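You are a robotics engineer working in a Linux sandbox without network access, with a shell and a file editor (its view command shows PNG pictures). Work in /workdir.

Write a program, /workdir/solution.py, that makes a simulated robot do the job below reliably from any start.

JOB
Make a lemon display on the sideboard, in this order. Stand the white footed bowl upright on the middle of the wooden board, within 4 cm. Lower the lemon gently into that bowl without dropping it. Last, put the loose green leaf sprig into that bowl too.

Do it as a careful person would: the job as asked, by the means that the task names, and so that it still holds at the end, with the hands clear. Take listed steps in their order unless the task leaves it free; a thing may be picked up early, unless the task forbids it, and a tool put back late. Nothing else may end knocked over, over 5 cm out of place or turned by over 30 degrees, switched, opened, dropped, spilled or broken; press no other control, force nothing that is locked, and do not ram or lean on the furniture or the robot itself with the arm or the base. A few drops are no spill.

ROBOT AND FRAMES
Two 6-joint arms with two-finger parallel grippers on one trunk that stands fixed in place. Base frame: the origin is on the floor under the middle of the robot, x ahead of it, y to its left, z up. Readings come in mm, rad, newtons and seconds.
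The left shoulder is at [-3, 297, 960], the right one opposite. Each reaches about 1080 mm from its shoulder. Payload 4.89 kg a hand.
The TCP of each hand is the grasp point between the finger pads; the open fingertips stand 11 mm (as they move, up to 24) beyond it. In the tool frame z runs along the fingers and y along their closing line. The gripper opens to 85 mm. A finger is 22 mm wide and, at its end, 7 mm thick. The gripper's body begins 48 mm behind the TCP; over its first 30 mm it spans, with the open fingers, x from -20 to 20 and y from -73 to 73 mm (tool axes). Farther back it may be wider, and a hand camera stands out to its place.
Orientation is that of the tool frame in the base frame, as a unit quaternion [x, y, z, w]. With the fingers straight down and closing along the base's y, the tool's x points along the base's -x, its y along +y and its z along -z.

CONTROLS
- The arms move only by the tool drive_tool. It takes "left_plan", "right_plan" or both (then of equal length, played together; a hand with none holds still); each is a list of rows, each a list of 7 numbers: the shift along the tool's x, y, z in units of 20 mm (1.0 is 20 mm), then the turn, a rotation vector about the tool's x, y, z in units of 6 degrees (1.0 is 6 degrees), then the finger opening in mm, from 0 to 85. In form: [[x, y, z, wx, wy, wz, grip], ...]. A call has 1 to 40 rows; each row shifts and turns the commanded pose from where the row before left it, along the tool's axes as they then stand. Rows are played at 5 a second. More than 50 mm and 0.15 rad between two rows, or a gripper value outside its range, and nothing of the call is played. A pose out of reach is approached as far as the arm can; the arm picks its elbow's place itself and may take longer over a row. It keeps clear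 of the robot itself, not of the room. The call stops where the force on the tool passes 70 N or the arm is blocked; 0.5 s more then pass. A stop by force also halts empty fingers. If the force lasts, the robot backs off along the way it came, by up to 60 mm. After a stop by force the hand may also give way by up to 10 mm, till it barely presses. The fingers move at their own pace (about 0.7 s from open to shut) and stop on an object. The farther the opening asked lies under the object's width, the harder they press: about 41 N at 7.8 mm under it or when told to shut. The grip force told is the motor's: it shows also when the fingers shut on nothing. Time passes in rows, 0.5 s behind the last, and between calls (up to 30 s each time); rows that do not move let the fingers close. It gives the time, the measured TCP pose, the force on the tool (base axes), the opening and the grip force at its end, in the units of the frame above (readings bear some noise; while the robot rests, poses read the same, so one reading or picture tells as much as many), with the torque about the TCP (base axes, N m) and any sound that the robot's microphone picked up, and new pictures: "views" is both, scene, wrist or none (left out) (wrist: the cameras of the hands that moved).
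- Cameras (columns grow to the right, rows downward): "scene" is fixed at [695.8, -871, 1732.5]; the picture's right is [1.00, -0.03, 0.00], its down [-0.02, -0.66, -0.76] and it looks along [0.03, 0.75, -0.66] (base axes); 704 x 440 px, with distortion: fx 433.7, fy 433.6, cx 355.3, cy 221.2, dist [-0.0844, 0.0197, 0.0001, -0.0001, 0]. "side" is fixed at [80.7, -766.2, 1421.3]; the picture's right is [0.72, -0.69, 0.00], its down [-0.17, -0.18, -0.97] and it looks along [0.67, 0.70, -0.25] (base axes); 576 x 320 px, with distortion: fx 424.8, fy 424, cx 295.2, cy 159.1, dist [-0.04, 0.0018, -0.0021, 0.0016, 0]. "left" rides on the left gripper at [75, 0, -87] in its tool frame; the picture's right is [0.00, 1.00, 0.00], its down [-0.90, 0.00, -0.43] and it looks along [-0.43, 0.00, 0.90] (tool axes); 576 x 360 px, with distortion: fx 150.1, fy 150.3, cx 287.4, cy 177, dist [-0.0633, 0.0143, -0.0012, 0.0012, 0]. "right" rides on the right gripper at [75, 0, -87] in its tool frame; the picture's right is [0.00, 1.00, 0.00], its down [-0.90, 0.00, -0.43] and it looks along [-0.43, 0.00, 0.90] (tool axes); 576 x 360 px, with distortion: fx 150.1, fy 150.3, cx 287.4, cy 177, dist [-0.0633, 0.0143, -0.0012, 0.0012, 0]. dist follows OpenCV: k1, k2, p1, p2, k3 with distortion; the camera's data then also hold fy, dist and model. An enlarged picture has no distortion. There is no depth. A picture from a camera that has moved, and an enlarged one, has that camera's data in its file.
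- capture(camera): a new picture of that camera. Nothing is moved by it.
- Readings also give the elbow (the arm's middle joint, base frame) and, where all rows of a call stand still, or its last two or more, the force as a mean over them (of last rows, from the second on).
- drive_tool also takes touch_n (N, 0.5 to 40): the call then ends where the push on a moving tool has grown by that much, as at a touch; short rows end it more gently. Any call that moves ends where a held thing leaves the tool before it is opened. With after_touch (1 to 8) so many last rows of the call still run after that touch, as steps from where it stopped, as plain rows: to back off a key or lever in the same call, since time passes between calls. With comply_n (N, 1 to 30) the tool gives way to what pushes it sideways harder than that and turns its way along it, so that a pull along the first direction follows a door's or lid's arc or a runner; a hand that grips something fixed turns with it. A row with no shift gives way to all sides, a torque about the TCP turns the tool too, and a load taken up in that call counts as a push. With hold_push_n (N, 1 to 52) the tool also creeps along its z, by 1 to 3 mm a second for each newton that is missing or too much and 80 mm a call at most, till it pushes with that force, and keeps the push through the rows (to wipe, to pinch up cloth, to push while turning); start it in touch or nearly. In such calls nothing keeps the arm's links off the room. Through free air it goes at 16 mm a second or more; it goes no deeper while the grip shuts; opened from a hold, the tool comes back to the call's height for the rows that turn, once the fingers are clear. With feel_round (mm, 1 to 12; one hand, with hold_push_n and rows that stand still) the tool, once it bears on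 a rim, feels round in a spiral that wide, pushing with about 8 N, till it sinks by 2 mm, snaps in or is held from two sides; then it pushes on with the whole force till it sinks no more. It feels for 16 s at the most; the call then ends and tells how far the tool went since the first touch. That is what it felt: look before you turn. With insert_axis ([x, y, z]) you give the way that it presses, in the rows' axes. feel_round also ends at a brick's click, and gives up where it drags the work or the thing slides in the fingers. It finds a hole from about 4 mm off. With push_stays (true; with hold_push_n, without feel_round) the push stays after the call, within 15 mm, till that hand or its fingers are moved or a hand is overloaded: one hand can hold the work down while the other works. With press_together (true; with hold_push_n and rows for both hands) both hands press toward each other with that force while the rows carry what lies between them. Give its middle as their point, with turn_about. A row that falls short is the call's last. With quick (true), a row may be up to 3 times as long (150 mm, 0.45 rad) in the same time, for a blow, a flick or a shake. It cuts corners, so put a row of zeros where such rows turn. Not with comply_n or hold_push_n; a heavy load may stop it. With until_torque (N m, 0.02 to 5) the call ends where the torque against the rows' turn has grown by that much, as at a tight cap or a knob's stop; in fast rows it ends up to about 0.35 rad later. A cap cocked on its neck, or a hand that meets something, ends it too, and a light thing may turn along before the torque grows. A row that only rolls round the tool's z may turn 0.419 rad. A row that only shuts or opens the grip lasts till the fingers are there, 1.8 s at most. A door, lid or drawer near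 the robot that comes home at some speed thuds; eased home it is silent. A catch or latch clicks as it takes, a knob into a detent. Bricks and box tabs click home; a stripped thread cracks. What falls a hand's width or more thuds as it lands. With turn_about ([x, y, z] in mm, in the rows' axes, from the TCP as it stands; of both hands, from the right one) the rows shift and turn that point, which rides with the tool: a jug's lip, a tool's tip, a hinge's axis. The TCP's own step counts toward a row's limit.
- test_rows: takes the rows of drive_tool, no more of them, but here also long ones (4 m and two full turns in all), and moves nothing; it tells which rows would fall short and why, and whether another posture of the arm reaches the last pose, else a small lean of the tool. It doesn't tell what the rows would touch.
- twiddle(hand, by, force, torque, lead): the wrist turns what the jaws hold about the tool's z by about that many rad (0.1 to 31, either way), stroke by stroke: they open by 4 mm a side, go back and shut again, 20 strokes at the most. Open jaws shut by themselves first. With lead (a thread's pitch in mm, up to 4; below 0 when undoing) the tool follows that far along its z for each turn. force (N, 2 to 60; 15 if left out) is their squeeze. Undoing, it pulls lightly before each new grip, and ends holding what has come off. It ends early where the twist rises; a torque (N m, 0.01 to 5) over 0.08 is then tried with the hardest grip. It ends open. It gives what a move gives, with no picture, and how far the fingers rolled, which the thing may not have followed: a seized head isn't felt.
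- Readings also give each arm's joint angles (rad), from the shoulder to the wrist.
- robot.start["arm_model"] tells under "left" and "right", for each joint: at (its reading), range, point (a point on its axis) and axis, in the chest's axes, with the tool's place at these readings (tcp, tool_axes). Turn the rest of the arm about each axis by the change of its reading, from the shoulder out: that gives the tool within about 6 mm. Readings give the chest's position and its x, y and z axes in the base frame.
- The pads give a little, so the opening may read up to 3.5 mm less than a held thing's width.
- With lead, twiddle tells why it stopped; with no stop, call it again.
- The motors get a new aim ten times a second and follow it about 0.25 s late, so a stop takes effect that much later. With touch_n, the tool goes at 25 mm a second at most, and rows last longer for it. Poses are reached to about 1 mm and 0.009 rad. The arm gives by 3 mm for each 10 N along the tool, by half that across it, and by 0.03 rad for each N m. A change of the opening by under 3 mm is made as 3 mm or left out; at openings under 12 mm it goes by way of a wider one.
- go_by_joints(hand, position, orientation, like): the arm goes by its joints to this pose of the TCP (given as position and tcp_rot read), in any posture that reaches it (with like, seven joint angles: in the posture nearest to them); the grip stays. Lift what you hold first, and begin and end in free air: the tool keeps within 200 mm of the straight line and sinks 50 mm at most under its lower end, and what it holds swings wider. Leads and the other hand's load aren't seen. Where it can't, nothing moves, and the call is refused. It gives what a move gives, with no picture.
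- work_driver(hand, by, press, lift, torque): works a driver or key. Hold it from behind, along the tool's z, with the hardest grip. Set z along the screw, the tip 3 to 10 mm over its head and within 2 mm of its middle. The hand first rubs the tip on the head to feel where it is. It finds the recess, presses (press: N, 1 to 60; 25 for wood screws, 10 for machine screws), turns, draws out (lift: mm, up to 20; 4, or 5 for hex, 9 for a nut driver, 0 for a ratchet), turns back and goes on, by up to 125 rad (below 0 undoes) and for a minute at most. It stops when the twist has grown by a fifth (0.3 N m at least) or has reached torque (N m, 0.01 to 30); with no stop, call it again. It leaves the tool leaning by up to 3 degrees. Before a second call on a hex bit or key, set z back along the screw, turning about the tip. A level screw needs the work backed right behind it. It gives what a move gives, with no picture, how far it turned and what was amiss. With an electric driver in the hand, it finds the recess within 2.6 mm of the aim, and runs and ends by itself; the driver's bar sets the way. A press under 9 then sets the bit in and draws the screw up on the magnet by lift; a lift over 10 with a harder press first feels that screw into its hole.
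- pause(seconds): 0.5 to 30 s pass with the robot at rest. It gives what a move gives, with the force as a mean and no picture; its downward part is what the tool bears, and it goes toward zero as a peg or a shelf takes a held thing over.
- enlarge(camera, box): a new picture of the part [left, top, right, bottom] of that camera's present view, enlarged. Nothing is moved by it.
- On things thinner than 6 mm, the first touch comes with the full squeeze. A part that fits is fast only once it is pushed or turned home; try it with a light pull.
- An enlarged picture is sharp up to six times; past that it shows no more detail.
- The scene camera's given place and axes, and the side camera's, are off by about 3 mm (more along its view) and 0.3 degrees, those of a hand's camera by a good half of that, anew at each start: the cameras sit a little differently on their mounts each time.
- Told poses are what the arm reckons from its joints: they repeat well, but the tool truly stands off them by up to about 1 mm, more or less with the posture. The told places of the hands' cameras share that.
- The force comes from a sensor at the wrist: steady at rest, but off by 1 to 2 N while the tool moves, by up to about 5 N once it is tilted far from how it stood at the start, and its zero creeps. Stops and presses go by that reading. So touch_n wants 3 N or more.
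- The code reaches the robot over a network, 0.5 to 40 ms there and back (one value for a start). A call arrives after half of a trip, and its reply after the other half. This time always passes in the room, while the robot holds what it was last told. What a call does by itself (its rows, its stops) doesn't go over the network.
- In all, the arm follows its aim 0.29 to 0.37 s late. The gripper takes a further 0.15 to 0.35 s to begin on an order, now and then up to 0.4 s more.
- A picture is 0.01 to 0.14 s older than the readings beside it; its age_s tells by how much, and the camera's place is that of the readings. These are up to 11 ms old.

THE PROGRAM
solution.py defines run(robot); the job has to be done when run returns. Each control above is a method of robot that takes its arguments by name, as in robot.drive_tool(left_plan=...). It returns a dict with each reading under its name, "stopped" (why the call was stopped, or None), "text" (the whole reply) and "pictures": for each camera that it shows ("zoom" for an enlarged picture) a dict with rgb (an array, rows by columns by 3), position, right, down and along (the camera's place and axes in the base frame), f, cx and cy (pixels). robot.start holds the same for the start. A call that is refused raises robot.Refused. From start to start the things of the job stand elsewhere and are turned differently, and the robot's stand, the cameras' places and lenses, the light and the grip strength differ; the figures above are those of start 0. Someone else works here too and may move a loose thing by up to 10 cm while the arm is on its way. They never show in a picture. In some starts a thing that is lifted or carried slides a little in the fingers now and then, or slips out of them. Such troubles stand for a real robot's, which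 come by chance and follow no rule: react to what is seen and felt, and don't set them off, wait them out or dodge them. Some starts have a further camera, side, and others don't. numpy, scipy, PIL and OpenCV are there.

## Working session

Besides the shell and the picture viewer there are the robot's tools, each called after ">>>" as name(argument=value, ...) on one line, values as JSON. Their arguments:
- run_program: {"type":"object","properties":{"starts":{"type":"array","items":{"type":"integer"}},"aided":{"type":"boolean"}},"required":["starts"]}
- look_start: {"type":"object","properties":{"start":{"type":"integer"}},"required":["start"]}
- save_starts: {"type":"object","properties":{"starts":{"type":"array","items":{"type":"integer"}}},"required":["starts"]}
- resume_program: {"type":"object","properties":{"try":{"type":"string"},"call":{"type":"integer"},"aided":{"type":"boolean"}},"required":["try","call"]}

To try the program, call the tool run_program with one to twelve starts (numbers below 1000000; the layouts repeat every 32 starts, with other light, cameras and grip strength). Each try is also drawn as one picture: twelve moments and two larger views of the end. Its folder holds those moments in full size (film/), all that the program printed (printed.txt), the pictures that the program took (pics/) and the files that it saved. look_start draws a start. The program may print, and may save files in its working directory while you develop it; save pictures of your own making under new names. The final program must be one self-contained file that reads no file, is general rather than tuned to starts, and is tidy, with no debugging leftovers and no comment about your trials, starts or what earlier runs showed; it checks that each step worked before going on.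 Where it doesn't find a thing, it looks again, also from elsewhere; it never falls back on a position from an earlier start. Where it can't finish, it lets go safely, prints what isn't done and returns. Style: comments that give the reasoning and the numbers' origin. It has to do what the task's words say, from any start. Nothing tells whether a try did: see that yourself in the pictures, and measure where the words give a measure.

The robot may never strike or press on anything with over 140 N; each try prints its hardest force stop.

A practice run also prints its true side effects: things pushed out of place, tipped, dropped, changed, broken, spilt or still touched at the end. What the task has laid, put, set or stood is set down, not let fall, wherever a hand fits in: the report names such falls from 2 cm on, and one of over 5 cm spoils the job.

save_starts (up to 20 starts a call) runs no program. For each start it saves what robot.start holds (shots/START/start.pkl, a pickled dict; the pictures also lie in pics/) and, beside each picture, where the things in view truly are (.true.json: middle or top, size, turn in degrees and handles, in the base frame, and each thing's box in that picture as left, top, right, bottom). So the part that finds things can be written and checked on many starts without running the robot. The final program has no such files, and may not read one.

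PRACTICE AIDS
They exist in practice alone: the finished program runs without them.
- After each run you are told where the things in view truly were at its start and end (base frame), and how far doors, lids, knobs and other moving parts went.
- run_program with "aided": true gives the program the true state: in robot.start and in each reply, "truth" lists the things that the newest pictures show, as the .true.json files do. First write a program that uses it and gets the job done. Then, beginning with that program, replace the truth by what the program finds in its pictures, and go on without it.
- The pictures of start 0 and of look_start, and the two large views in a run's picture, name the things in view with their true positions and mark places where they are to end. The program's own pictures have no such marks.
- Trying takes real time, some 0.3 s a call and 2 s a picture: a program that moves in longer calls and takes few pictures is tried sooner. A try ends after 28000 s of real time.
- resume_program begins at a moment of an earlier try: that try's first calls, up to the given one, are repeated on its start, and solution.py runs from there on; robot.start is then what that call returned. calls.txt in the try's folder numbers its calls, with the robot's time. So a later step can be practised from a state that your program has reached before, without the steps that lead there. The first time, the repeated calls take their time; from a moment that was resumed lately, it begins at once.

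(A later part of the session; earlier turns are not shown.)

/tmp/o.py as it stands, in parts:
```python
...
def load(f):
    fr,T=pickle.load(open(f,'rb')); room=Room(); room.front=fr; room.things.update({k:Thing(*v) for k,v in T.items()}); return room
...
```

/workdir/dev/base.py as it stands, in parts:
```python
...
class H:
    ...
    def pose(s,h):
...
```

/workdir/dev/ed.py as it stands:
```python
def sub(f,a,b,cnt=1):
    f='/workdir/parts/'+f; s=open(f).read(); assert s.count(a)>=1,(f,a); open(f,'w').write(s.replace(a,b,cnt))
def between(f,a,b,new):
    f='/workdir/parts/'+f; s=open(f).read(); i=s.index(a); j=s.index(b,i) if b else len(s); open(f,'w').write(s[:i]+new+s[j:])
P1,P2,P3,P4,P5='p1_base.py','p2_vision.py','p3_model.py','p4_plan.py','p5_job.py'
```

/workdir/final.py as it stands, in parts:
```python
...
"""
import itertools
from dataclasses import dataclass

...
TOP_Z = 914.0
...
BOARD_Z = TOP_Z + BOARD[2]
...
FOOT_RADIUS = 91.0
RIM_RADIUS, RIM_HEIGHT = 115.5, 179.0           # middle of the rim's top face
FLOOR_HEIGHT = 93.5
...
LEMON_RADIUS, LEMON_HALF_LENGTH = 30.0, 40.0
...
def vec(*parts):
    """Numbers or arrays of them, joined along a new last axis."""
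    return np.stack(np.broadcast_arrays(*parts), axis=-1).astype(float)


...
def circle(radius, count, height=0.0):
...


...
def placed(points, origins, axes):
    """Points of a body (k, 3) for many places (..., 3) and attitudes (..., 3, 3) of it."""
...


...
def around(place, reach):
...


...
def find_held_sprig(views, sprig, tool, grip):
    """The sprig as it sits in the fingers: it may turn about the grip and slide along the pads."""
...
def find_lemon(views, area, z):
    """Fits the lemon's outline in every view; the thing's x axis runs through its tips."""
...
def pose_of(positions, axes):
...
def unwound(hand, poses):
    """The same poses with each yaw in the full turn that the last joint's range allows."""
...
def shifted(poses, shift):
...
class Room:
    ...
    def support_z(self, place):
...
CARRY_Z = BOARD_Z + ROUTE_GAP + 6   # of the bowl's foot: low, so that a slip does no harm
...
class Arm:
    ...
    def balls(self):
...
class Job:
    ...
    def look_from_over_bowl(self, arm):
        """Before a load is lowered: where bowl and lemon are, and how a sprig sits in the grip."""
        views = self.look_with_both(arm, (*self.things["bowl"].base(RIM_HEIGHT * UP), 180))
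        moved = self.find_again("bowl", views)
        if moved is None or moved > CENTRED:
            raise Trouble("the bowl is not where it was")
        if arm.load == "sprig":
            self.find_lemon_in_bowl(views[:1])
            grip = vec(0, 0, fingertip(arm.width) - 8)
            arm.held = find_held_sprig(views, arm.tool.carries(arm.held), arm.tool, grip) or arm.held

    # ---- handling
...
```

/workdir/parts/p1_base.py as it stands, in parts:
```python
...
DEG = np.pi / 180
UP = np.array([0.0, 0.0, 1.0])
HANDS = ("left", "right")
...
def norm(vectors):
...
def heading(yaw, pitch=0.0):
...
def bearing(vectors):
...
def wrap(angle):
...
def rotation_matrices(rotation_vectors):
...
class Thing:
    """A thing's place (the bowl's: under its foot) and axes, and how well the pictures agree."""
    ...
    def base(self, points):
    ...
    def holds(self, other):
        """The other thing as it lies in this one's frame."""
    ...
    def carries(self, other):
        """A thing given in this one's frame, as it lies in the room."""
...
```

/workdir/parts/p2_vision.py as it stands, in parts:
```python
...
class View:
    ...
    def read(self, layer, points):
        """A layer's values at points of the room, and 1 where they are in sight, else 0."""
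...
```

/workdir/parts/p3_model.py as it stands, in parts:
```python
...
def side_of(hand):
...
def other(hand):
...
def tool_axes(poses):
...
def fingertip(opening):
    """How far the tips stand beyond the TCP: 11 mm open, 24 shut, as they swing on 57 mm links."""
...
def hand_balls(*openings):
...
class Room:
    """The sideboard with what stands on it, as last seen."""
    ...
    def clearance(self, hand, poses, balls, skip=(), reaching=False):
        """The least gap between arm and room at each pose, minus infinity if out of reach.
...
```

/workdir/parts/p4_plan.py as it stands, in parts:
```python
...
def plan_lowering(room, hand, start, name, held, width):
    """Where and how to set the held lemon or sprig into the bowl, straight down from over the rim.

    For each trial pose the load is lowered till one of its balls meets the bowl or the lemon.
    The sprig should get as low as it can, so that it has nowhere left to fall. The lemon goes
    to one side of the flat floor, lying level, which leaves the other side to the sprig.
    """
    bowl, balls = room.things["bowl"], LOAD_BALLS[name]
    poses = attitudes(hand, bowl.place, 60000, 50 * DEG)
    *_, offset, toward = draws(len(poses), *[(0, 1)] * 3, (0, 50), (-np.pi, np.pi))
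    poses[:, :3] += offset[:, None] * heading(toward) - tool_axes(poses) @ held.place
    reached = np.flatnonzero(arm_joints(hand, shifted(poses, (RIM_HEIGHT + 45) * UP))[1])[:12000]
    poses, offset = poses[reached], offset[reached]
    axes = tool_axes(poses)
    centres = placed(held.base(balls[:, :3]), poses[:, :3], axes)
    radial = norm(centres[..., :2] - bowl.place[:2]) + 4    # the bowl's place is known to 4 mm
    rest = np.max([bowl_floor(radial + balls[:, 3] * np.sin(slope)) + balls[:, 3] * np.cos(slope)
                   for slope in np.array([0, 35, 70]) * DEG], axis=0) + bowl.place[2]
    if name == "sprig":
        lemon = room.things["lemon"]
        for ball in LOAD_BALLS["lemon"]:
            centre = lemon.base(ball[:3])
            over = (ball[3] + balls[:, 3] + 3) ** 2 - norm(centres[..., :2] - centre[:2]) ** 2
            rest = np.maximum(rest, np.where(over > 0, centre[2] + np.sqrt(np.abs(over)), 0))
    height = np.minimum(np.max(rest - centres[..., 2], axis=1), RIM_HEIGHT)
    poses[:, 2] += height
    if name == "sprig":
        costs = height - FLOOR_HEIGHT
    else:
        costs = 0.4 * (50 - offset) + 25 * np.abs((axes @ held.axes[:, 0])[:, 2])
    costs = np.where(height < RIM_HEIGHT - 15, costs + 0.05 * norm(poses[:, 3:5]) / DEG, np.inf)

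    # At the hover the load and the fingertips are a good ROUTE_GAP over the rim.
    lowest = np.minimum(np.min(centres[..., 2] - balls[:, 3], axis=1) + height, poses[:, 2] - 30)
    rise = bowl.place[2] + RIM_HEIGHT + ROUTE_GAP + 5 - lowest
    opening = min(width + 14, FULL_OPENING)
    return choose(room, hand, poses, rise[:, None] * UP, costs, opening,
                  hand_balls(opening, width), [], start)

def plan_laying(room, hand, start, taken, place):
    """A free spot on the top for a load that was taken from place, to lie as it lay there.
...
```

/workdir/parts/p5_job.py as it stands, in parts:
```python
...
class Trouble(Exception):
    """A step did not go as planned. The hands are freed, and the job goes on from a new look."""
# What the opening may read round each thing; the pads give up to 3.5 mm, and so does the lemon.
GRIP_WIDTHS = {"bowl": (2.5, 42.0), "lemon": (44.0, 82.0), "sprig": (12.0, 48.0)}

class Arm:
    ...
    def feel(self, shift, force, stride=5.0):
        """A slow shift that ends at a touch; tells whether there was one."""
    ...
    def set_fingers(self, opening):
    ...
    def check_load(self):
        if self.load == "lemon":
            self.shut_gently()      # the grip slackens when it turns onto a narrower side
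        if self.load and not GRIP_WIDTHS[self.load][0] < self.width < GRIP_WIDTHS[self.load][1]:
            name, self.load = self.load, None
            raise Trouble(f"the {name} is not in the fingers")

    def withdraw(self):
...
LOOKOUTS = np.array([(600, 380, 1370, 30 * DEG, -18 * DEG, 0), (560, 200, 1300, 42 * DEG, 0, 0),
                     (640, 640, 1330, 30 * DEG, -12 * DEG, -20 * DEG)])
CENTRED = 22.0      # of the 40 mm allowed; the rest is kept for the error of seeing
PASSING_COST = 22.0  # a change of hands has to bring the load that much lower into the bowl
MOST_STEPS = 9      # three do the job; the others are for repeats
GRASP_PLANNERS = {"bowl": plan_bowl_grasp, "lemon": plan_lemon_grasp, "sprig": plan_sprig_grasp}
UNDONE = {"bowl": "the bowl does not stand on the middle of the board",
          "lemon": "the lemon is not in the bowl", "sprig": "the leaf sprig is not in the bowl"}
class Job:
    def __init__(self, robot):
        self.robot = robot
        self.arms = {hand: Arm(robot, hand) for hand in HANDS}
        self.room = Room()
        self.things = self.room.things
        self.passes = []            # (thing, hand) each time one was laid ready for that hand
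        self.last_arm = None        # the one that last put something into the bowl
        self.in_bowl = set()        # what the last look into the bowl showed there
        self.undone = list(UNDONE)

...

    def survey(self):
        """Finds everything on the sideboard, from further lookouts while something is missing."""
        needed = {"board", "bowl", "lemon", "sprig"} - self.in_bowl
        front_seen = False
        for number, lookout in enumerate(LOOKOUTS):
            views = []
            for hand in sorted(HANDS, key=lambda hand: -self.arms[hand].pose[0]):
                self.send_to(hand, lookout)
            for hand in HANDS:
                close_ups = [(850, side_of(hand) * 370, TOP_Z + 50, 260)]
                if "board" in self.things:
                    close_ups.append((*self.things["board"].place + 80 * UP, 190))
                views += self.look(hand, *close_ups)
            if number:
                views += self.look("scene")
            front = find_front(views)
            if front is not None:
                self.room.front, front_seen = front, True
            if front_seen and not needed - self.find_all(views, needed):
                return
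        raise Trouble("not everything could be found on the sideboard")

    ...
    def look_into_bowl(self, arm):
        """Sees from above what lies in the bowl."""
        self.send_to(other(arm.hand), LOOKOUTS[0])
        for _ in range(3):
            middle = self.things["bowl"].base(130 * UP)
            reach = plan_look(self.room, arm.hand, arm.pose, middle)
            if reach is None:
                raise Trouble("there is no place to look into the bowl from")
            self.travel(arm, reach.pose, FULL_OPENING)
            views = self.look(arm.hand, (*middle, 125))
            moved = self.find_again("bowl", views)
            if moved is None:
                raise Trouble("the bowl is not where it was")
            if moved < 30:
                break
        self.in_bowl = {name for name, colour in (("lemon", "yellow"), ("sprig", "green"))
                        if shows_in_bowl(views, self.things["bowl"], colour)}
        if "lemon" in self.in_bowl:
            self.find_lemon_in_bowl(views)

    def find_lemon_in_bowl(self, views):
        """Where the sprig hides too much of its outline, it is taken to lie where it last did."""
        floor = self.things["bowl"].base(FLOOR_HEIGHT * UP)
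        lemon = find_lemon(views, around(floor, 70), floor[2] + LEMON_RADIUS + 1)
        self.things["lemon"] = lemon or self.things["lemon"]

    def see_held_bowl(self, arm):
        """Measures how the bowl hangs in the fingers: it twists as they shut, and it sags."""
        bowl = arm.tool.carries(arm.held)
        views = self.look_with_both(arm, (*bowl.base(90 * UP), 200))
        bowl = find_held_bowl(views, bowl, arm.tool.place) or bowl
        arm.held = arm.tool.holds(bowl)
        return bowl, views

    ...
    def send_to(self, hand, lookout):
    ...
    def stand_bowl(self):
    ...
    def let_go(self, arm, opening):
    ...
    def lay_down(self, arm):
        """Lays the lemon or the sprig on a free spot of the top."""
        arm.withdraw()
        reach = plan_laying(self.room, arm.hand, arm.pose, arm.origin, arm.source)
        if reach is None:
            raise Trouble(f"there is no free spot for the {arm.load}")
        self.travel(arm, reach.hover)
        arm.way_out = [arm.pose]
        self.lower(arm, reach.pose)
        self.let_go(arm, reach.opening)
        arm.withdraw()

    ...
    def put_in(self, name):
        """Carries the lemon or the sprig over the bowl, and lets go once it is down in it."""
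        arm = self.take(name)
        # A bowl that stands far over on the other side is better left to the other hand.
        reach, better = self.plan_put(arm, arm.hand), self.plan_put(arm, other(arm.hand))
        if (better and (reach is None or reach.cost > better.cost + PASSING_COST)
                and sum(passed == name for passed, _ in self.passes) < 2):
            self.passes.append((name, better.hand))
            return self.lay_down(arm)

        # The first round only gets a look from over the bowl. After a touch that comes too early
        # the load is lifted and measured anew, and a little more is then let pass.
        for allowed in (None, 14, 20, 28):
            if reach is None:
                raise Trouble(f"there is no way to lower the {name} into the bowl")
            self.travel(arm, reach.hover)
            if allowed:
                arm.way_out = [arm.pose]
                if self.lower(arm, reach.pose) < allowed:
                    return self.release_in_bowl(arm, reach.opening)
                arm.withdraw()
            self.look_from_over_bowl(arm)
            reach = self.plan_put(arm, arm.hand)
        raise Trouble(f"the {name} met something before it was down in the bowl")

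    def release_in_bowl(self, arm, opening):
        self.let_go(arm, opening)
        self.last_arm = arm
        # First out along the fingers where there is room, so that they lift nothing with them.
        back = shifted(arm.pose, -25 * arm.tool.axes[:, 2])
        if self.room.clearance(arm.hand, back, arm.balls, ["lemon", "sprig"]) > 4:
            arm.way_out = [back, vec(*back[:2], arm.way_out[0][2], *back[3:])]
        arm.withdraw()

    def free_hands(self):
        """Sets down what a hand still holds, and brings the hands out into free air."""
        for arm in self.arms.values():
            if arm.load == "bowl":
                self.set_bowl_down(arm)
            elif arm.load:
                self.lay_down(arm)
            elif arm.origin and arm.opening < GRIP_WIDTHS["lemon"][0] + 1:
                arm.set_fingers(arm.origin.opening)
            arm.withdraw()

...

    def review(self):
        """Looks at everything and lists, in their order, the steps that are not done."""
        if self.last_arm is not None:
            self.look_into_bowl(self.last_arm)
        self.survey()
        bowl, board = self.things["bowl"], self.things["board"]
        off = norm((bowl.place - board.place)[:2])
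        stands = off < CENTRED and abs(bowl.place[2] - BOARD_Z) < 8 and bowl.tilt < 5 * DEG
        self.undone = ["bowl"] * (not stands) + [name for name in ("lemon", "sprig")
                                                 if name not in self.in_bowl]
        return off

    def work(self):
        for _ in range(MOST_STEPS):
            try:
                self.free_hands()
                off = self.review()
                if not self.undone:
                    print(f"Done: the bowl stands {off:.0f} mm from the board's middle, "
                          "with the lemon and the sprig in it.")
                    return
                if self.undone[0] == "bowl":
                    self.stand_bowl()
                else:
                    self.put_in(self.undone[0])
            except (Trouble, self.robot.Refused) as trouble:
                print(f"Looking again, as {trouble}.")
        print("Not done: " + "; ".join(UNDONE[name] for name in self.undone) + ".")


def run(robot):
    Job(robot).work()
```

```bash
cd /workdir; cat > dev/joint2.py <<'E'
import sys,glob,pickle,time
sys.path.insert(0,'/workdir/dev')
exec(''.join(open(f'/workdir/parts/{p}').read() for p in ('p1_base.py','p2_vision.py','p3_model.py','p4_plan.py')))
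np.set_printoptions(precision=0,suppress=True,linewidth=200)
for d in sys.argv[1:]:
    fs=sorted(glob.glob(f'/workdir/runs/{d}/room*.pkl'))
    front,th=pickle.load(open(fs[-2],'rb'))
    room=Room(); room.front=front; room.things.update({k:Thing(*v) for k,v in th.items()})
    sprig=room.things.pop('sprig'); b=room.things['bowl'].place; l=room.things['lemon']
    print(d,'bowl',b,'lemon',l.place-b,'axis',round(wrap(2*(bearing(l.axes[:,0])-bearing(l.place-b)))/2/DEG))
    hand=HANDS[int(b[1]<0)]
    start=np.array([600,380,1370,.5,-.3,0])*[1,side_of(hand),1,1,side_of(hand),1]
    for off,ax in ((30,90),(42,0),(42,90)):
        row=[]
        for a in np.arange(0,360,60)*DEG:
            room.things['lemon']=Thing(b+off*heading(a)+124*UP,rotation_matrices((a+ax*DEG)*UP))
            middle,direction,width,side,tip=(39,4,0),5,34,-1,0
            midrib=bearing(sprig.axes@heading(direction*DEG))
            axes=Rotation.from_euler("ZXY",[midrib+(side>0)*np.pi,0,tip]).as_matrix()*[-1,1,-1]
            tips=sprig.base(np.array(middle))-6*UP
            tool=Thing(tips-fingertip(width)*axes[:,2],axes)
            r=plan_lowering(room,hand,start,'sprig',tool.holds(sprig),width)
            if r is None: row.append('  -'); continue
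            z=Thing(r.pose[:3],tool_axes(r.pose)).carries(tool.holds(sprig)).place[2]
            row.append('%3.0f'%(z-1043))
        print('  ',hand[0],off,ax,*row)
E
python3 dev/joint2.py 019_start33 019_start30 019_start47 019_start37 019_start44
```

```text
019_start33 bowl [ 861. -129.  936.] lemon [ 44. -27. 124.] axis 11
   r 30 90  32  33  19  17  22  29
   r 42 0  29  28  16  14  19  27
   r 42 90  29  29  14  14  14  27
019_start30 bowl [806.  68. 936.] lemon [ 30.  11. 124.] axis 22
   l 30 90  32  20  19  20  23  28
   l 42 0  29  18  16  19  23  30
   l 42 90  29  16  13  14  20  30
019_start47 bowl [765. -11. 936.] lemon [ 27. -30. 124.] axis -62
   r 30 90  32  33  19  20  20  23
   r 42 0  29  29  16  19  20  20
   r 42 90  29  29  14  16  13  20
019_start37 bowl [742.  28. 936.] lemon [ 47.  27. 124.] axis -30
   l 30 90  32  20  19  20  23  28
   l 42 0  29  18  18  19  19  30
   l 42 90  29  13  13  14  21  24
019_start44 bowl [711. -20. 936.] lemon [-28.  31. 124.] axis 16
   r 30 90  33  33  19  23  14  28
   r 42 0  29  29  19  23  14  20
   r 42 90  29  24  14  17  14  14
```

```bash
cd /workdir; python3 - <<'E'
import sys; sys.path.insert(0,'dev')
from ed import *
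sub(P4,'''    The sprig should get as low as it can, so that it has nowhere left to fall. The lemon goes
    to one side of the flat floor, lying level, which leaves the other side to the sprig.
''','''    The sprig should get as low as it can, so that it has nowhere left to fall. The lemon lies
    level at the floor's edge, best on the robot's side: a hand that reaches in from there can
    then lay the sprig down beyond it.
''')
sub(P4,'''    poses[:, :3] += offset[:, None] * heading(toward) - tool_axes(poses) @ held.place
''','''    offset = offset[:, None] * heading(toward)
    poses[:, :3] += offset - tool_axes(poses) @ held.place
''')
sub(P4,'''        costs = 0.4 * (50 - offset) + 25 * np.abs((axes @ held.axes[:, 0])[:, 2])
''','''        slope = np.abs((axes @ held.axes[:, 0])[:, 2])
        costs = 0.3 * (50 - norm(offset)) + 0.2 * (50 + offset[:, 0]) + 25 * slope
''')
E
cat > dev/joint3.py <<'E'
import sys,glob,pickle,time
sys.path.insert(0,'/workdir/dev')
exec(''.join(open(f'/workdir/parts/{p}').read() for p in ('p1_base.py','p2_vision.py','p3_model.py','p4_plan.py')))
np.set_printoptions(precision=0,suppress=True,linewidth=200)
def tool(p): return Thing(p[:3],tool_axes(p))
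def st(hand): return np.array([600,380,1370,.5,-.3,0])*[1,side_of(hand),1,1,side_of(hand),1]
for d in sorted(glob.glob('/workdir/runs/019*')):
    fs=sorted(glob.glob(f'{d}/room*.pkl'))
    front,th=pickle.load(open(fs[1],'rb'))
    room=Room(); room.front=front; room.things.update({k:Thing(*v) for k,v in th.items()})
    b=room.things['bowl'].place; out=[d[-7:],b[:2]]
    for name,planner,w in (('lemon',plan_lemon_grasp,58),('sprig',plan_sprig_grasp,32)):
        t=room.things[name]; hand=HANDS[int(t.place[1]<0)]
        g=planner(room,hand,st(hand))
        if g is None: hand=other(hand); g=planner(room,hand,st(hand))
        held=tool(g.pose).holds(t); del room.things[name]
        r=plan_lowering(room,hand,st(hand),name,held,w); r2=plan_lowering(room,other(hand),st(other(hand)),name,held,w)
        if r2 and (r is None or r.cost>r2.cost+22): r=r2; out.append('PASS')
        th2=tool(r.pose).carries(held)
        gap=room.clearance(r.hand,r.pose,hand_balls(r.opening,w))
        if name=='lemon': room.things[name]=th2; out+=['lemon',th2.place-b,'c%.0f g%.0f'%(r.cost,gap)]
        else: out+=['sprig c%.0f h%.0f'%(r.cost,th2.place[2]-1043)]
    print(*out)
E
python3 dev/joint3.py
```

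```text
start26 [790.  39.] lemon [-46.  -3. 124.] c14 g9 sprig c38 h16
start30 [806.  67.] lemon [-49.  -3. 130.] c18 g13 sprig c33 h13
start31 [772. -75.] lemon [-28.  39. 125.] c23 g8 sprig c34 h13
start33 [ 860. -127.] PASS lemon [-49.  -6. 124.] c19 g9 PASS sprig c32 h12
start35 [750.  55.] lemon [-49.  10. 133.] c24 g12 sprig c30 h10
start36 [750. -29.] lemon [-49.  -3. 130.] c27 g13 sprig c32 h12
start37 [741.  27.] lemon [-49.  -3. 128.] c26 g10 sprig c30 h10
start38 [832.   5.] lemon [-32.  33. 128.] c34 g8 sprig c35 h14
start40 [809. 101.] lemon [-49.   5. 127.] c13 g11 sprig c30 h10
start41 [780.  31.] lemon [-43.  15. 124.] c10 g10 sprig c37 h16
start44 [712. -20.] lemon [-37.  28. 124.] c10 g10 sprig c33 h13
start47 [766. -11.] lemon [-49.  -3. 128.] c26 g11 sprig c35 h13
```

```bash
cd /workdir; python3 - <<'E'
import sys; sys.path.insert(0,'dev')
from ed import *
sub(P4,'''    if name == "sprig":
        costs = height - FLOOR_HEIGHT
    else:
        slope = np.abs((axes @ held.axes[:, 0])[:, 2])
        costs = 0.3 * (50 - norm(offset)) + 0.2 * (50 + offset[:, 0]) + 25 * slope
    costs = np.where(height < RIM_HEIGHT - 15, costs + 0.05 * norm(poses[:, 3:5]) / DEG, np.inf)
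''','''    costs = np.where(height < RIM_HEIGHT - 15, height + 0.05 * norm(poses[:, 3:5]) / DEG, np.inf)
    if name == "lemon":
        slope = np.abs((axes @ held.axes[:, 0])[:, 2])
        costs += 25 * slope + 0.2 * offset[:, 0] - 0.3 * norm(offset)
''')
E
python3 dev/joint3.py
```

```text
start26 [790.  39.] lemon [-46.  -3. 124.] c112 g9 sprig c132 h16
start30 [806.  67.] lemon [-18. -21. 124.] c122 g9 sprig c136 h23
start31 [772. -75.] lemon [-28.  23. 124.] c122 g9 sprig c135 h20
start33 [ 860. -127.] PASS lemon [-49.  -6. 124.] c118 g9 PASS sprig c125 h12
start35 [750.  55.] lemon [-18. -22. 124.] c126 g9 sprig c136 h23
start36 [750. -29.] lemon [-49.  -3. 130.] c132 g13 sprig c126 h12
start37 [741.  27.] lemon [-43.  15. 127.] c128 g11 sprig c125 h12
start38 [832.   5.] lemon [-32.  33. 128.] c137 g8 sprig c129 h14
start40 [809. 101.] lemon [-49.   5. 127.] c115 g11 sprig c123 h10
start41 [780.  31.] lemon [-43.  15. 124.] c108 g10 sprig c131 h16
start44 [712. -20.] lemon [-37.  28. 124.] c108 g10 sprig c127 h13
start47 [766. -11.] lemon [-49.  -3. 128.] c129 g11 sprig c129 h13
```

```bash
cd /workdir; python3 - <<'E'
import sys; sys.path.insert(0,'dev')
from ed import *
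sub(P4,'25 * slope + 0.2 * offset[:, 0] - 0.3 * norm(offset)','25 * slope + 0.25 * offset[:, 0] - 0.55 * norm(offset)')
E
python3 dev/joint3.py | cut -c1-8,20-
```

```text
start26  lemon [-49.  -3. 124.] c98 g7 sprig c131 h16
start30  lemon [-49.  -3. 130.] c109 g13 sprig c127 h13
start31  lemon [-28.  39. 125.] c109 g8 sprig c128 h13
start33 .] PASS lemon [-49.  -6. 124.] c103 g9 PASS sprig c125 h12
start35  lemon [-49.   5. 128.] c116 g12 sprig c123 h10
start36  lemon [-49.  -3. 130.] c118 g13 sprig c126 h12
start37  lemon [-49.  -3. 128.] c114 g10 sprig c123 h10
start38  lemon [-32.  33. 128.] c124 g8 sprig c129 h14
start40  lemon [-49.   5. 127.] c100 g11 sprig c123 h10
start41  lemon [-43.  15. 124.] c95 g10 sprig c131 h16
start44  lemon [-49.   5. 124.] c94 g8 sprig c129 h14
start47  lemon [-49.  -3. 128.] c114 g11 sprig c129 h13
```

```bash
cd /workdir; python3 - <<'E'
import sys; sys.path.insert(0,'dev')
from ed import *
sub(P5,'''"sprig": (12.0, 48.0)}''','''"sprig": (4.0, 48.0)}''')
sub(P5,'''            name, self.load = self.load, None
            raise Trouble''','''            name, self.load = self.load, None
            self.set_fingers(self.origin.opening)
            raise Trouble''')
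sub(P5,'''MOST_STEPS = 9      # three do the job; the others are for repeats''','''MOST_STEPS = 14     # three do the job; the others are for repeats''')
sub(P5,'''        self.last_arm = None        # the one that last put something into the bowl''','''        self.last_arm = None        # the one that last carried something to the bowl''')
sub(P5,'''    def survey(self):
        """Finds everything on the sideboard, from further lookouts while something is missing."""
        needed = {"board", "bowl", "lemon", "sprig"} - self.in_bowl
''','''    def survey(self, needed):
        """Finds what is on the sideboard, from further lookouts while a needed thing is missing."""
''')
sub(P5,'''            if moved is None:
                raise Trouble("the bowl is not where it was")
            if moved < 30:
                break
        self.in_bowl''','''            if moved is None:
                self.survey({"bowl"})
            elif moved < 30:
                break
        else:
            raise Trouble("the bowl could not be seen from above")
        self.in_bowl''')
between(P5,'''    def find_lemon_in_bowl(self, views):''','''    def see_held_bowl''','''    def find_lemon_in_bowl(self, views):
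        """Where the sprig hides too much of its outline, it is taken to lie where it last did."""
        middle = self.things["bowl"].base((FLOOR_HEIGHT + LEMON_RADIUS + 1) * UP)
        lemon = find_lemon(views, around(middle, 70), middle[2])
        self.things["lemon"] = lemon or self.things.get("lemon", Thing(middle, np.eye(3)))

''')
sub(P5,'''        """Lays the lemon or the sprig on a free spot of the top."""
        arm.withdraw()
        reach = plan_laying(self.room, arm.hand, arm.pose, arm.origin, arm.source)
        if reach is None:
            raise Trouble(f"there is no free spot for the {arm.load}")
''','''        """Lays the lemon or the sprig on a free spot of the top, or else where it came from."""
        arm.withdraw()
        reach = plan_laying(self.room, arm.hand, arm.pose, arm.origin, arm.source) or arm.origin
''')
sub(P5,'''        # The first round only gets a look from over the bowl. After a touch that comes too early
        # the load is lifted and measured anew, and a little more is then let pass.
''','''        # The first round only gets a look from over the bowl. After a touch that comes too early
        # the load is lifted and measured anew, and a little more is then let pass.
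        self.last_arm = arm
''')
sub(P5,'''        self.let_go(arm, opening)
        self.last_arm = arm
''','''        self.let_go(arm, opening)
''')
sub(P5,'''            elif arm.origin and arm.opening < GRIP_WIDTHS["lemon"][0] + 1:
                arm.set_fingers(arm.origin.opening)
''','')
s=open(P5).read()
i=s.index('    def review(self):'); j=s.index('def run(robot):')
s=s[:i]+'''    def review(self):
        """Looks at everything and lists, in their order, the steps that are not done."""
        if self.last_arm is not None and "bowl" in self.things:
            self.look_into_bowl(self.last_arm)
        self.survey({"board", "bowl", "lemon", "sprig"} - self.in_bowl)
        bowl, board = self.things["bowl"], self.things["board"]
        off = norm((bowl.place - board.place)[:2])
        stands = off < CENTRED and abs(bowl.place[2] - BOARD_Z) < 8
        done = self.in_bowl | ({"bowl"} if stands else set())
        self.undone = [name for name in UNDONE if name not in done]
        return off

    def give_up(self):
        """What a hand still holds is lowered on the spot till it touches, and only then let go."""
        for arm in self.arms.values():
            with contextlib.suppress(Trouble, self.robot.Refused):
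                if arm.load:
                    arm.way_out = [shifted(arm.pose, 30 * UP)]
                    arm.feel((TOP_Z - arm.pose[2]) * UP, 5)
                    self.let_go(arm, arm.origin.opening)
                arm.withdraw()
                self.send_to(arm.hand, LOOKOUTS[0])
        print("Not done: " + "; ".join(UNDONE[name] for name in self.undone) + ".")

    def work(self):
        for steps_left in range(MOST_STEPS, -1, -1):
            try:
                self.free_hands()
                off = self.review()
                if not self.undone:
                    print(f"Done: the bowl stands {off:.0f} mm from the board's middle, "
                          "with the lemon and the sprig in it.")
                    return
                if not steps_left:
                    break
                if self.undone[0] == "bowl":
                    self.stand_bowl()
                else:
                    self.put_in(self.undone[0])
            except (Trouble, self.robot.Refused) as trouble:
                print(f"Looking again: {trouble}")
        self.give_up()


'''+s[j:]
open(P5,'w').write(s)
sub(P1,'import itertools\n','import contextlib\nimport itertools\n')
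E
grep -n "def find_lemon_in_bowl" -A8 parts/p5_job.py; cat build.sh; awk 'length>100{print FILENAME":"FNR": "$0}' parts/*.py; python3 -m pyflakes --version 2>&1 | head -1
```

```text
247:    def find_lemon_in_bowl(self, views):
248-        """Where the sprig hides too much of its outline, it is taken to lie where it last did."""
249-        middle = self.things["bowl"].base((FLOOR_HEIGHT + LEMON_RADIUS + 1) * UP)
250-        lemon = find_lemon(views, around(middle, 70), middle[2])
251-        self.things["lemon"] = lemon or self.things.get("lemon", Thing(middle, np.eye(3)))
252-
253-    def see_held_bowl(self, arm):
254-        """Measures how the bowl hangs in the fingers: it twists as they shut, and it sags."""
255-        bowl = arm.tool.carries(arm.held)
#!/bin/bash
cd /workdir; cat parts/p?_*.py > final.py
if [ "$1" = final ]; then cp final.py solution.py; else cat final.py dev/debug.py > solution.py; fi
python3 -c "import ast;ast.parse(open('solution.py').read())" && wc -l final.py
parts/p3_model.py:191:         points = np.concatenate([placed(balls[:, :3], poses[..., :3], tool_axes(poses)), joints], -2)
parts/p4_plan.py:215:     costs = np.where(free > 75, 0.1 * norm(vec(x - room.front, y)) + 0.2 * np.maximum(120 - free, 0),
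parts/p5_job.py:270:             arm.held = find_held_sprig(views, arm.tool.carries(arm.held), arm.tool, grip) or arm.held
parts/p5_job.py:347:             foot = arm.tool.place + (bowl.base(circle(FOOT_RADIUS, 12)) - arm.tool.place) @ righting.T
parts/p5_job.py:370:         self.things["bowl"] = Thing(vec(*bowl.place[:2], self.room.support_z(bowl.place)), np.eye(3))
python3.13: No module named pyflakesTraceback (most recent call last):
  File "<stdin>", line 56, in <module>
FileNotFoundError: [Errno 2] No such file or directory: 'p5_job.py'
```

```bash
cd /workdir; python3 - <<'E'
import sys; sys.path.insert(0,'dev')
from ed import *
between(P5,'    def review(self):','def run(robot):','''    def review(self):
        """Looks at everything and lists, in their order, the steps that are not done."""
        if self.last_arm is not None and "bowl" in self.things:
            self.look_into_bowl(self.last_arm)
        self.survey({"board", "bowl", "lemon", "sprig"} - self.in_bowl)
        bowl, board = self.things["bowl"], self.things["board"]
        off = norm((bowl.place - board.place)[:2])
        stands = off < CENTRED and abs(bowl.place[2] - BOARD_Z) < 8
        done = self.in_bowl | ({"bowl"} if stands else set())
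        self.undone = [name for name in UNDONE if name not in done]
        return off

    def give_up(self):
        """What a hand still holds is lowered on the spot till it touches, and only then let go."""
        for arm in self.arms.values():
            with contextlib.suppress(Trouble, self.robot.Refused):
                if arm.load:
                    arm.way_out = [shifted(arm.pose, 30 * UP)]
                    arm.feel((TOP_Z - arm.pose[2]) * UP, 5)
                    self.let_go(arm, arm.origin.opening)
                arm.withdraw()
                self.send_to(arm.hand, LOOKOUTS[0])
        print("Not done: " + "; ".join(UNDONE[name] for name in self.undone) + ".")

    def work(self):
        for steps_left in range(MOST_STEPS, -1, -1):
            try:
                self.free_hands()
                off = self.review()
                if not self.undone:
                    print(f"Done: the bowl stands {off:.0f} mm from the board's middle, "
                          "with the lemon and the sprig in it.")
                    return
                if not steps_left:
                    break
                if self.undone[0] == "bowl":
                    self.stand_bowl()
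                else:
                    self.put_in(self.undone[0])
            except (Trouble, self.robot.Refused) as trouble:
                print(f"Looking again: {trouble}")
        self.give_up()


''')
sub(P1,'import itertools\n','import contextlib\nimport itertools\n')
sub(P3,'''        points = np.concatenate([placed(balls[:, :3], poses[..., :3], tool_axes(poses)), joints], -2)
''','''        centres = placed(balls[:, :3], poses[..., :3], tool_axes(poses))
        points = np.concatenate([centres, joints], axis=-2)
''')
sub(P4,'''    costs = np.where(free > 75, 0.1 * norm(vec(x - room.front, y)) + 0.2 * np.maximum(120 - free, 0),
                     np.inf)
''','''    costs = 0.1 * norm(vec(x - room.front, y)) + 0.2 * np.maximum(120 - free, 0)
    costs[free < 75] = np.inf
''')
sub(P5,'''            grip = vec(0, 0, fingertip(arm.width) - 8)
            arm.held = find_held_sprig(views, arm.tool.carries(arm.held), arm.tool, grip) or arm.held
''','''            sprig, grip = arm.tool.carries(arm.held), vec(0, 0, fingertip(arm.width) - 8)
            arm.held = find_held_sprig(views, sprig, arm.tool, grip) or arm.held
''')
sub(P5,'''            foot = arm.tool.place + (bowl.base(circle(FOOT_RADIUS, 12)) - arm.tool.place) @ righting.T
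            rise = CARRY_Z - foot[:, 2].min()
            goal = unwound(arm.hand, pose_of(arm.tool.place + rise * UP, righting @ arm.tool.axes))
''','''            righted = Thing(arm.tool.place, righting @ arm.tool.axes)
            rise = CARRY_Z - righted.carries(arm.held).base(circle(FOOT_RADIUS, 12))[:, 2].min()
            goal = unwound(arm.hand, pose_of(righted.place + rise * UP, righted.axes))
''')
sub(P5,'''        self.things["bowl"] = Thing(vec(*bowl.place[:2], self.room.support_z(bowl.place)), np.eye(3))
''','''        stand = vec(*bowl.place[:2], self.room.support_z(bowl.place))
        self.things["bowl"] = Thing(stand, np.eye(3))
''')
E
./build.sh; awk 'length>100{print FILENAME":"FNR": "$0}' parts/*.py
python3 - <<'E'
import ast,re,collections
s=open('/workdir/final.py').read(); t=ast.parse(s)
names=set()
for n in ast.walk(t):
    if isinstance(n,(ast.FunctionDef,ast.ClassDef)): names.add(n.name)
    if isinstance(n,ast.Name) and isinstance(n.ctx,ast.Store): names.add(n.id)
    if isinstance(n,ast.Attribute) and isinstance(n.ctx,ast.Store): names.add(n.attr)
    if isinstance(n,ast.arg): names.add(n.arg)
print('used once:',[n for n in names if len(re.findall(r'\b'+n+r'\b',s))==1])
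import builtins
loads={n.id for n in ast.walk(t) if isinstance(n,ast.Name) and isinstance(n.ctx,ast.Load)}
print('undefined:',loads-names-set(dir(builtins)))
E
grep -c "def review\|def run\|def work" final.py
```

```text
1471 final.py
used once: []
undefined: {'np', 'trouble', 'contextlib', 'itertools', 'dataclass', 'Rotation', 'cv2'}
3
```

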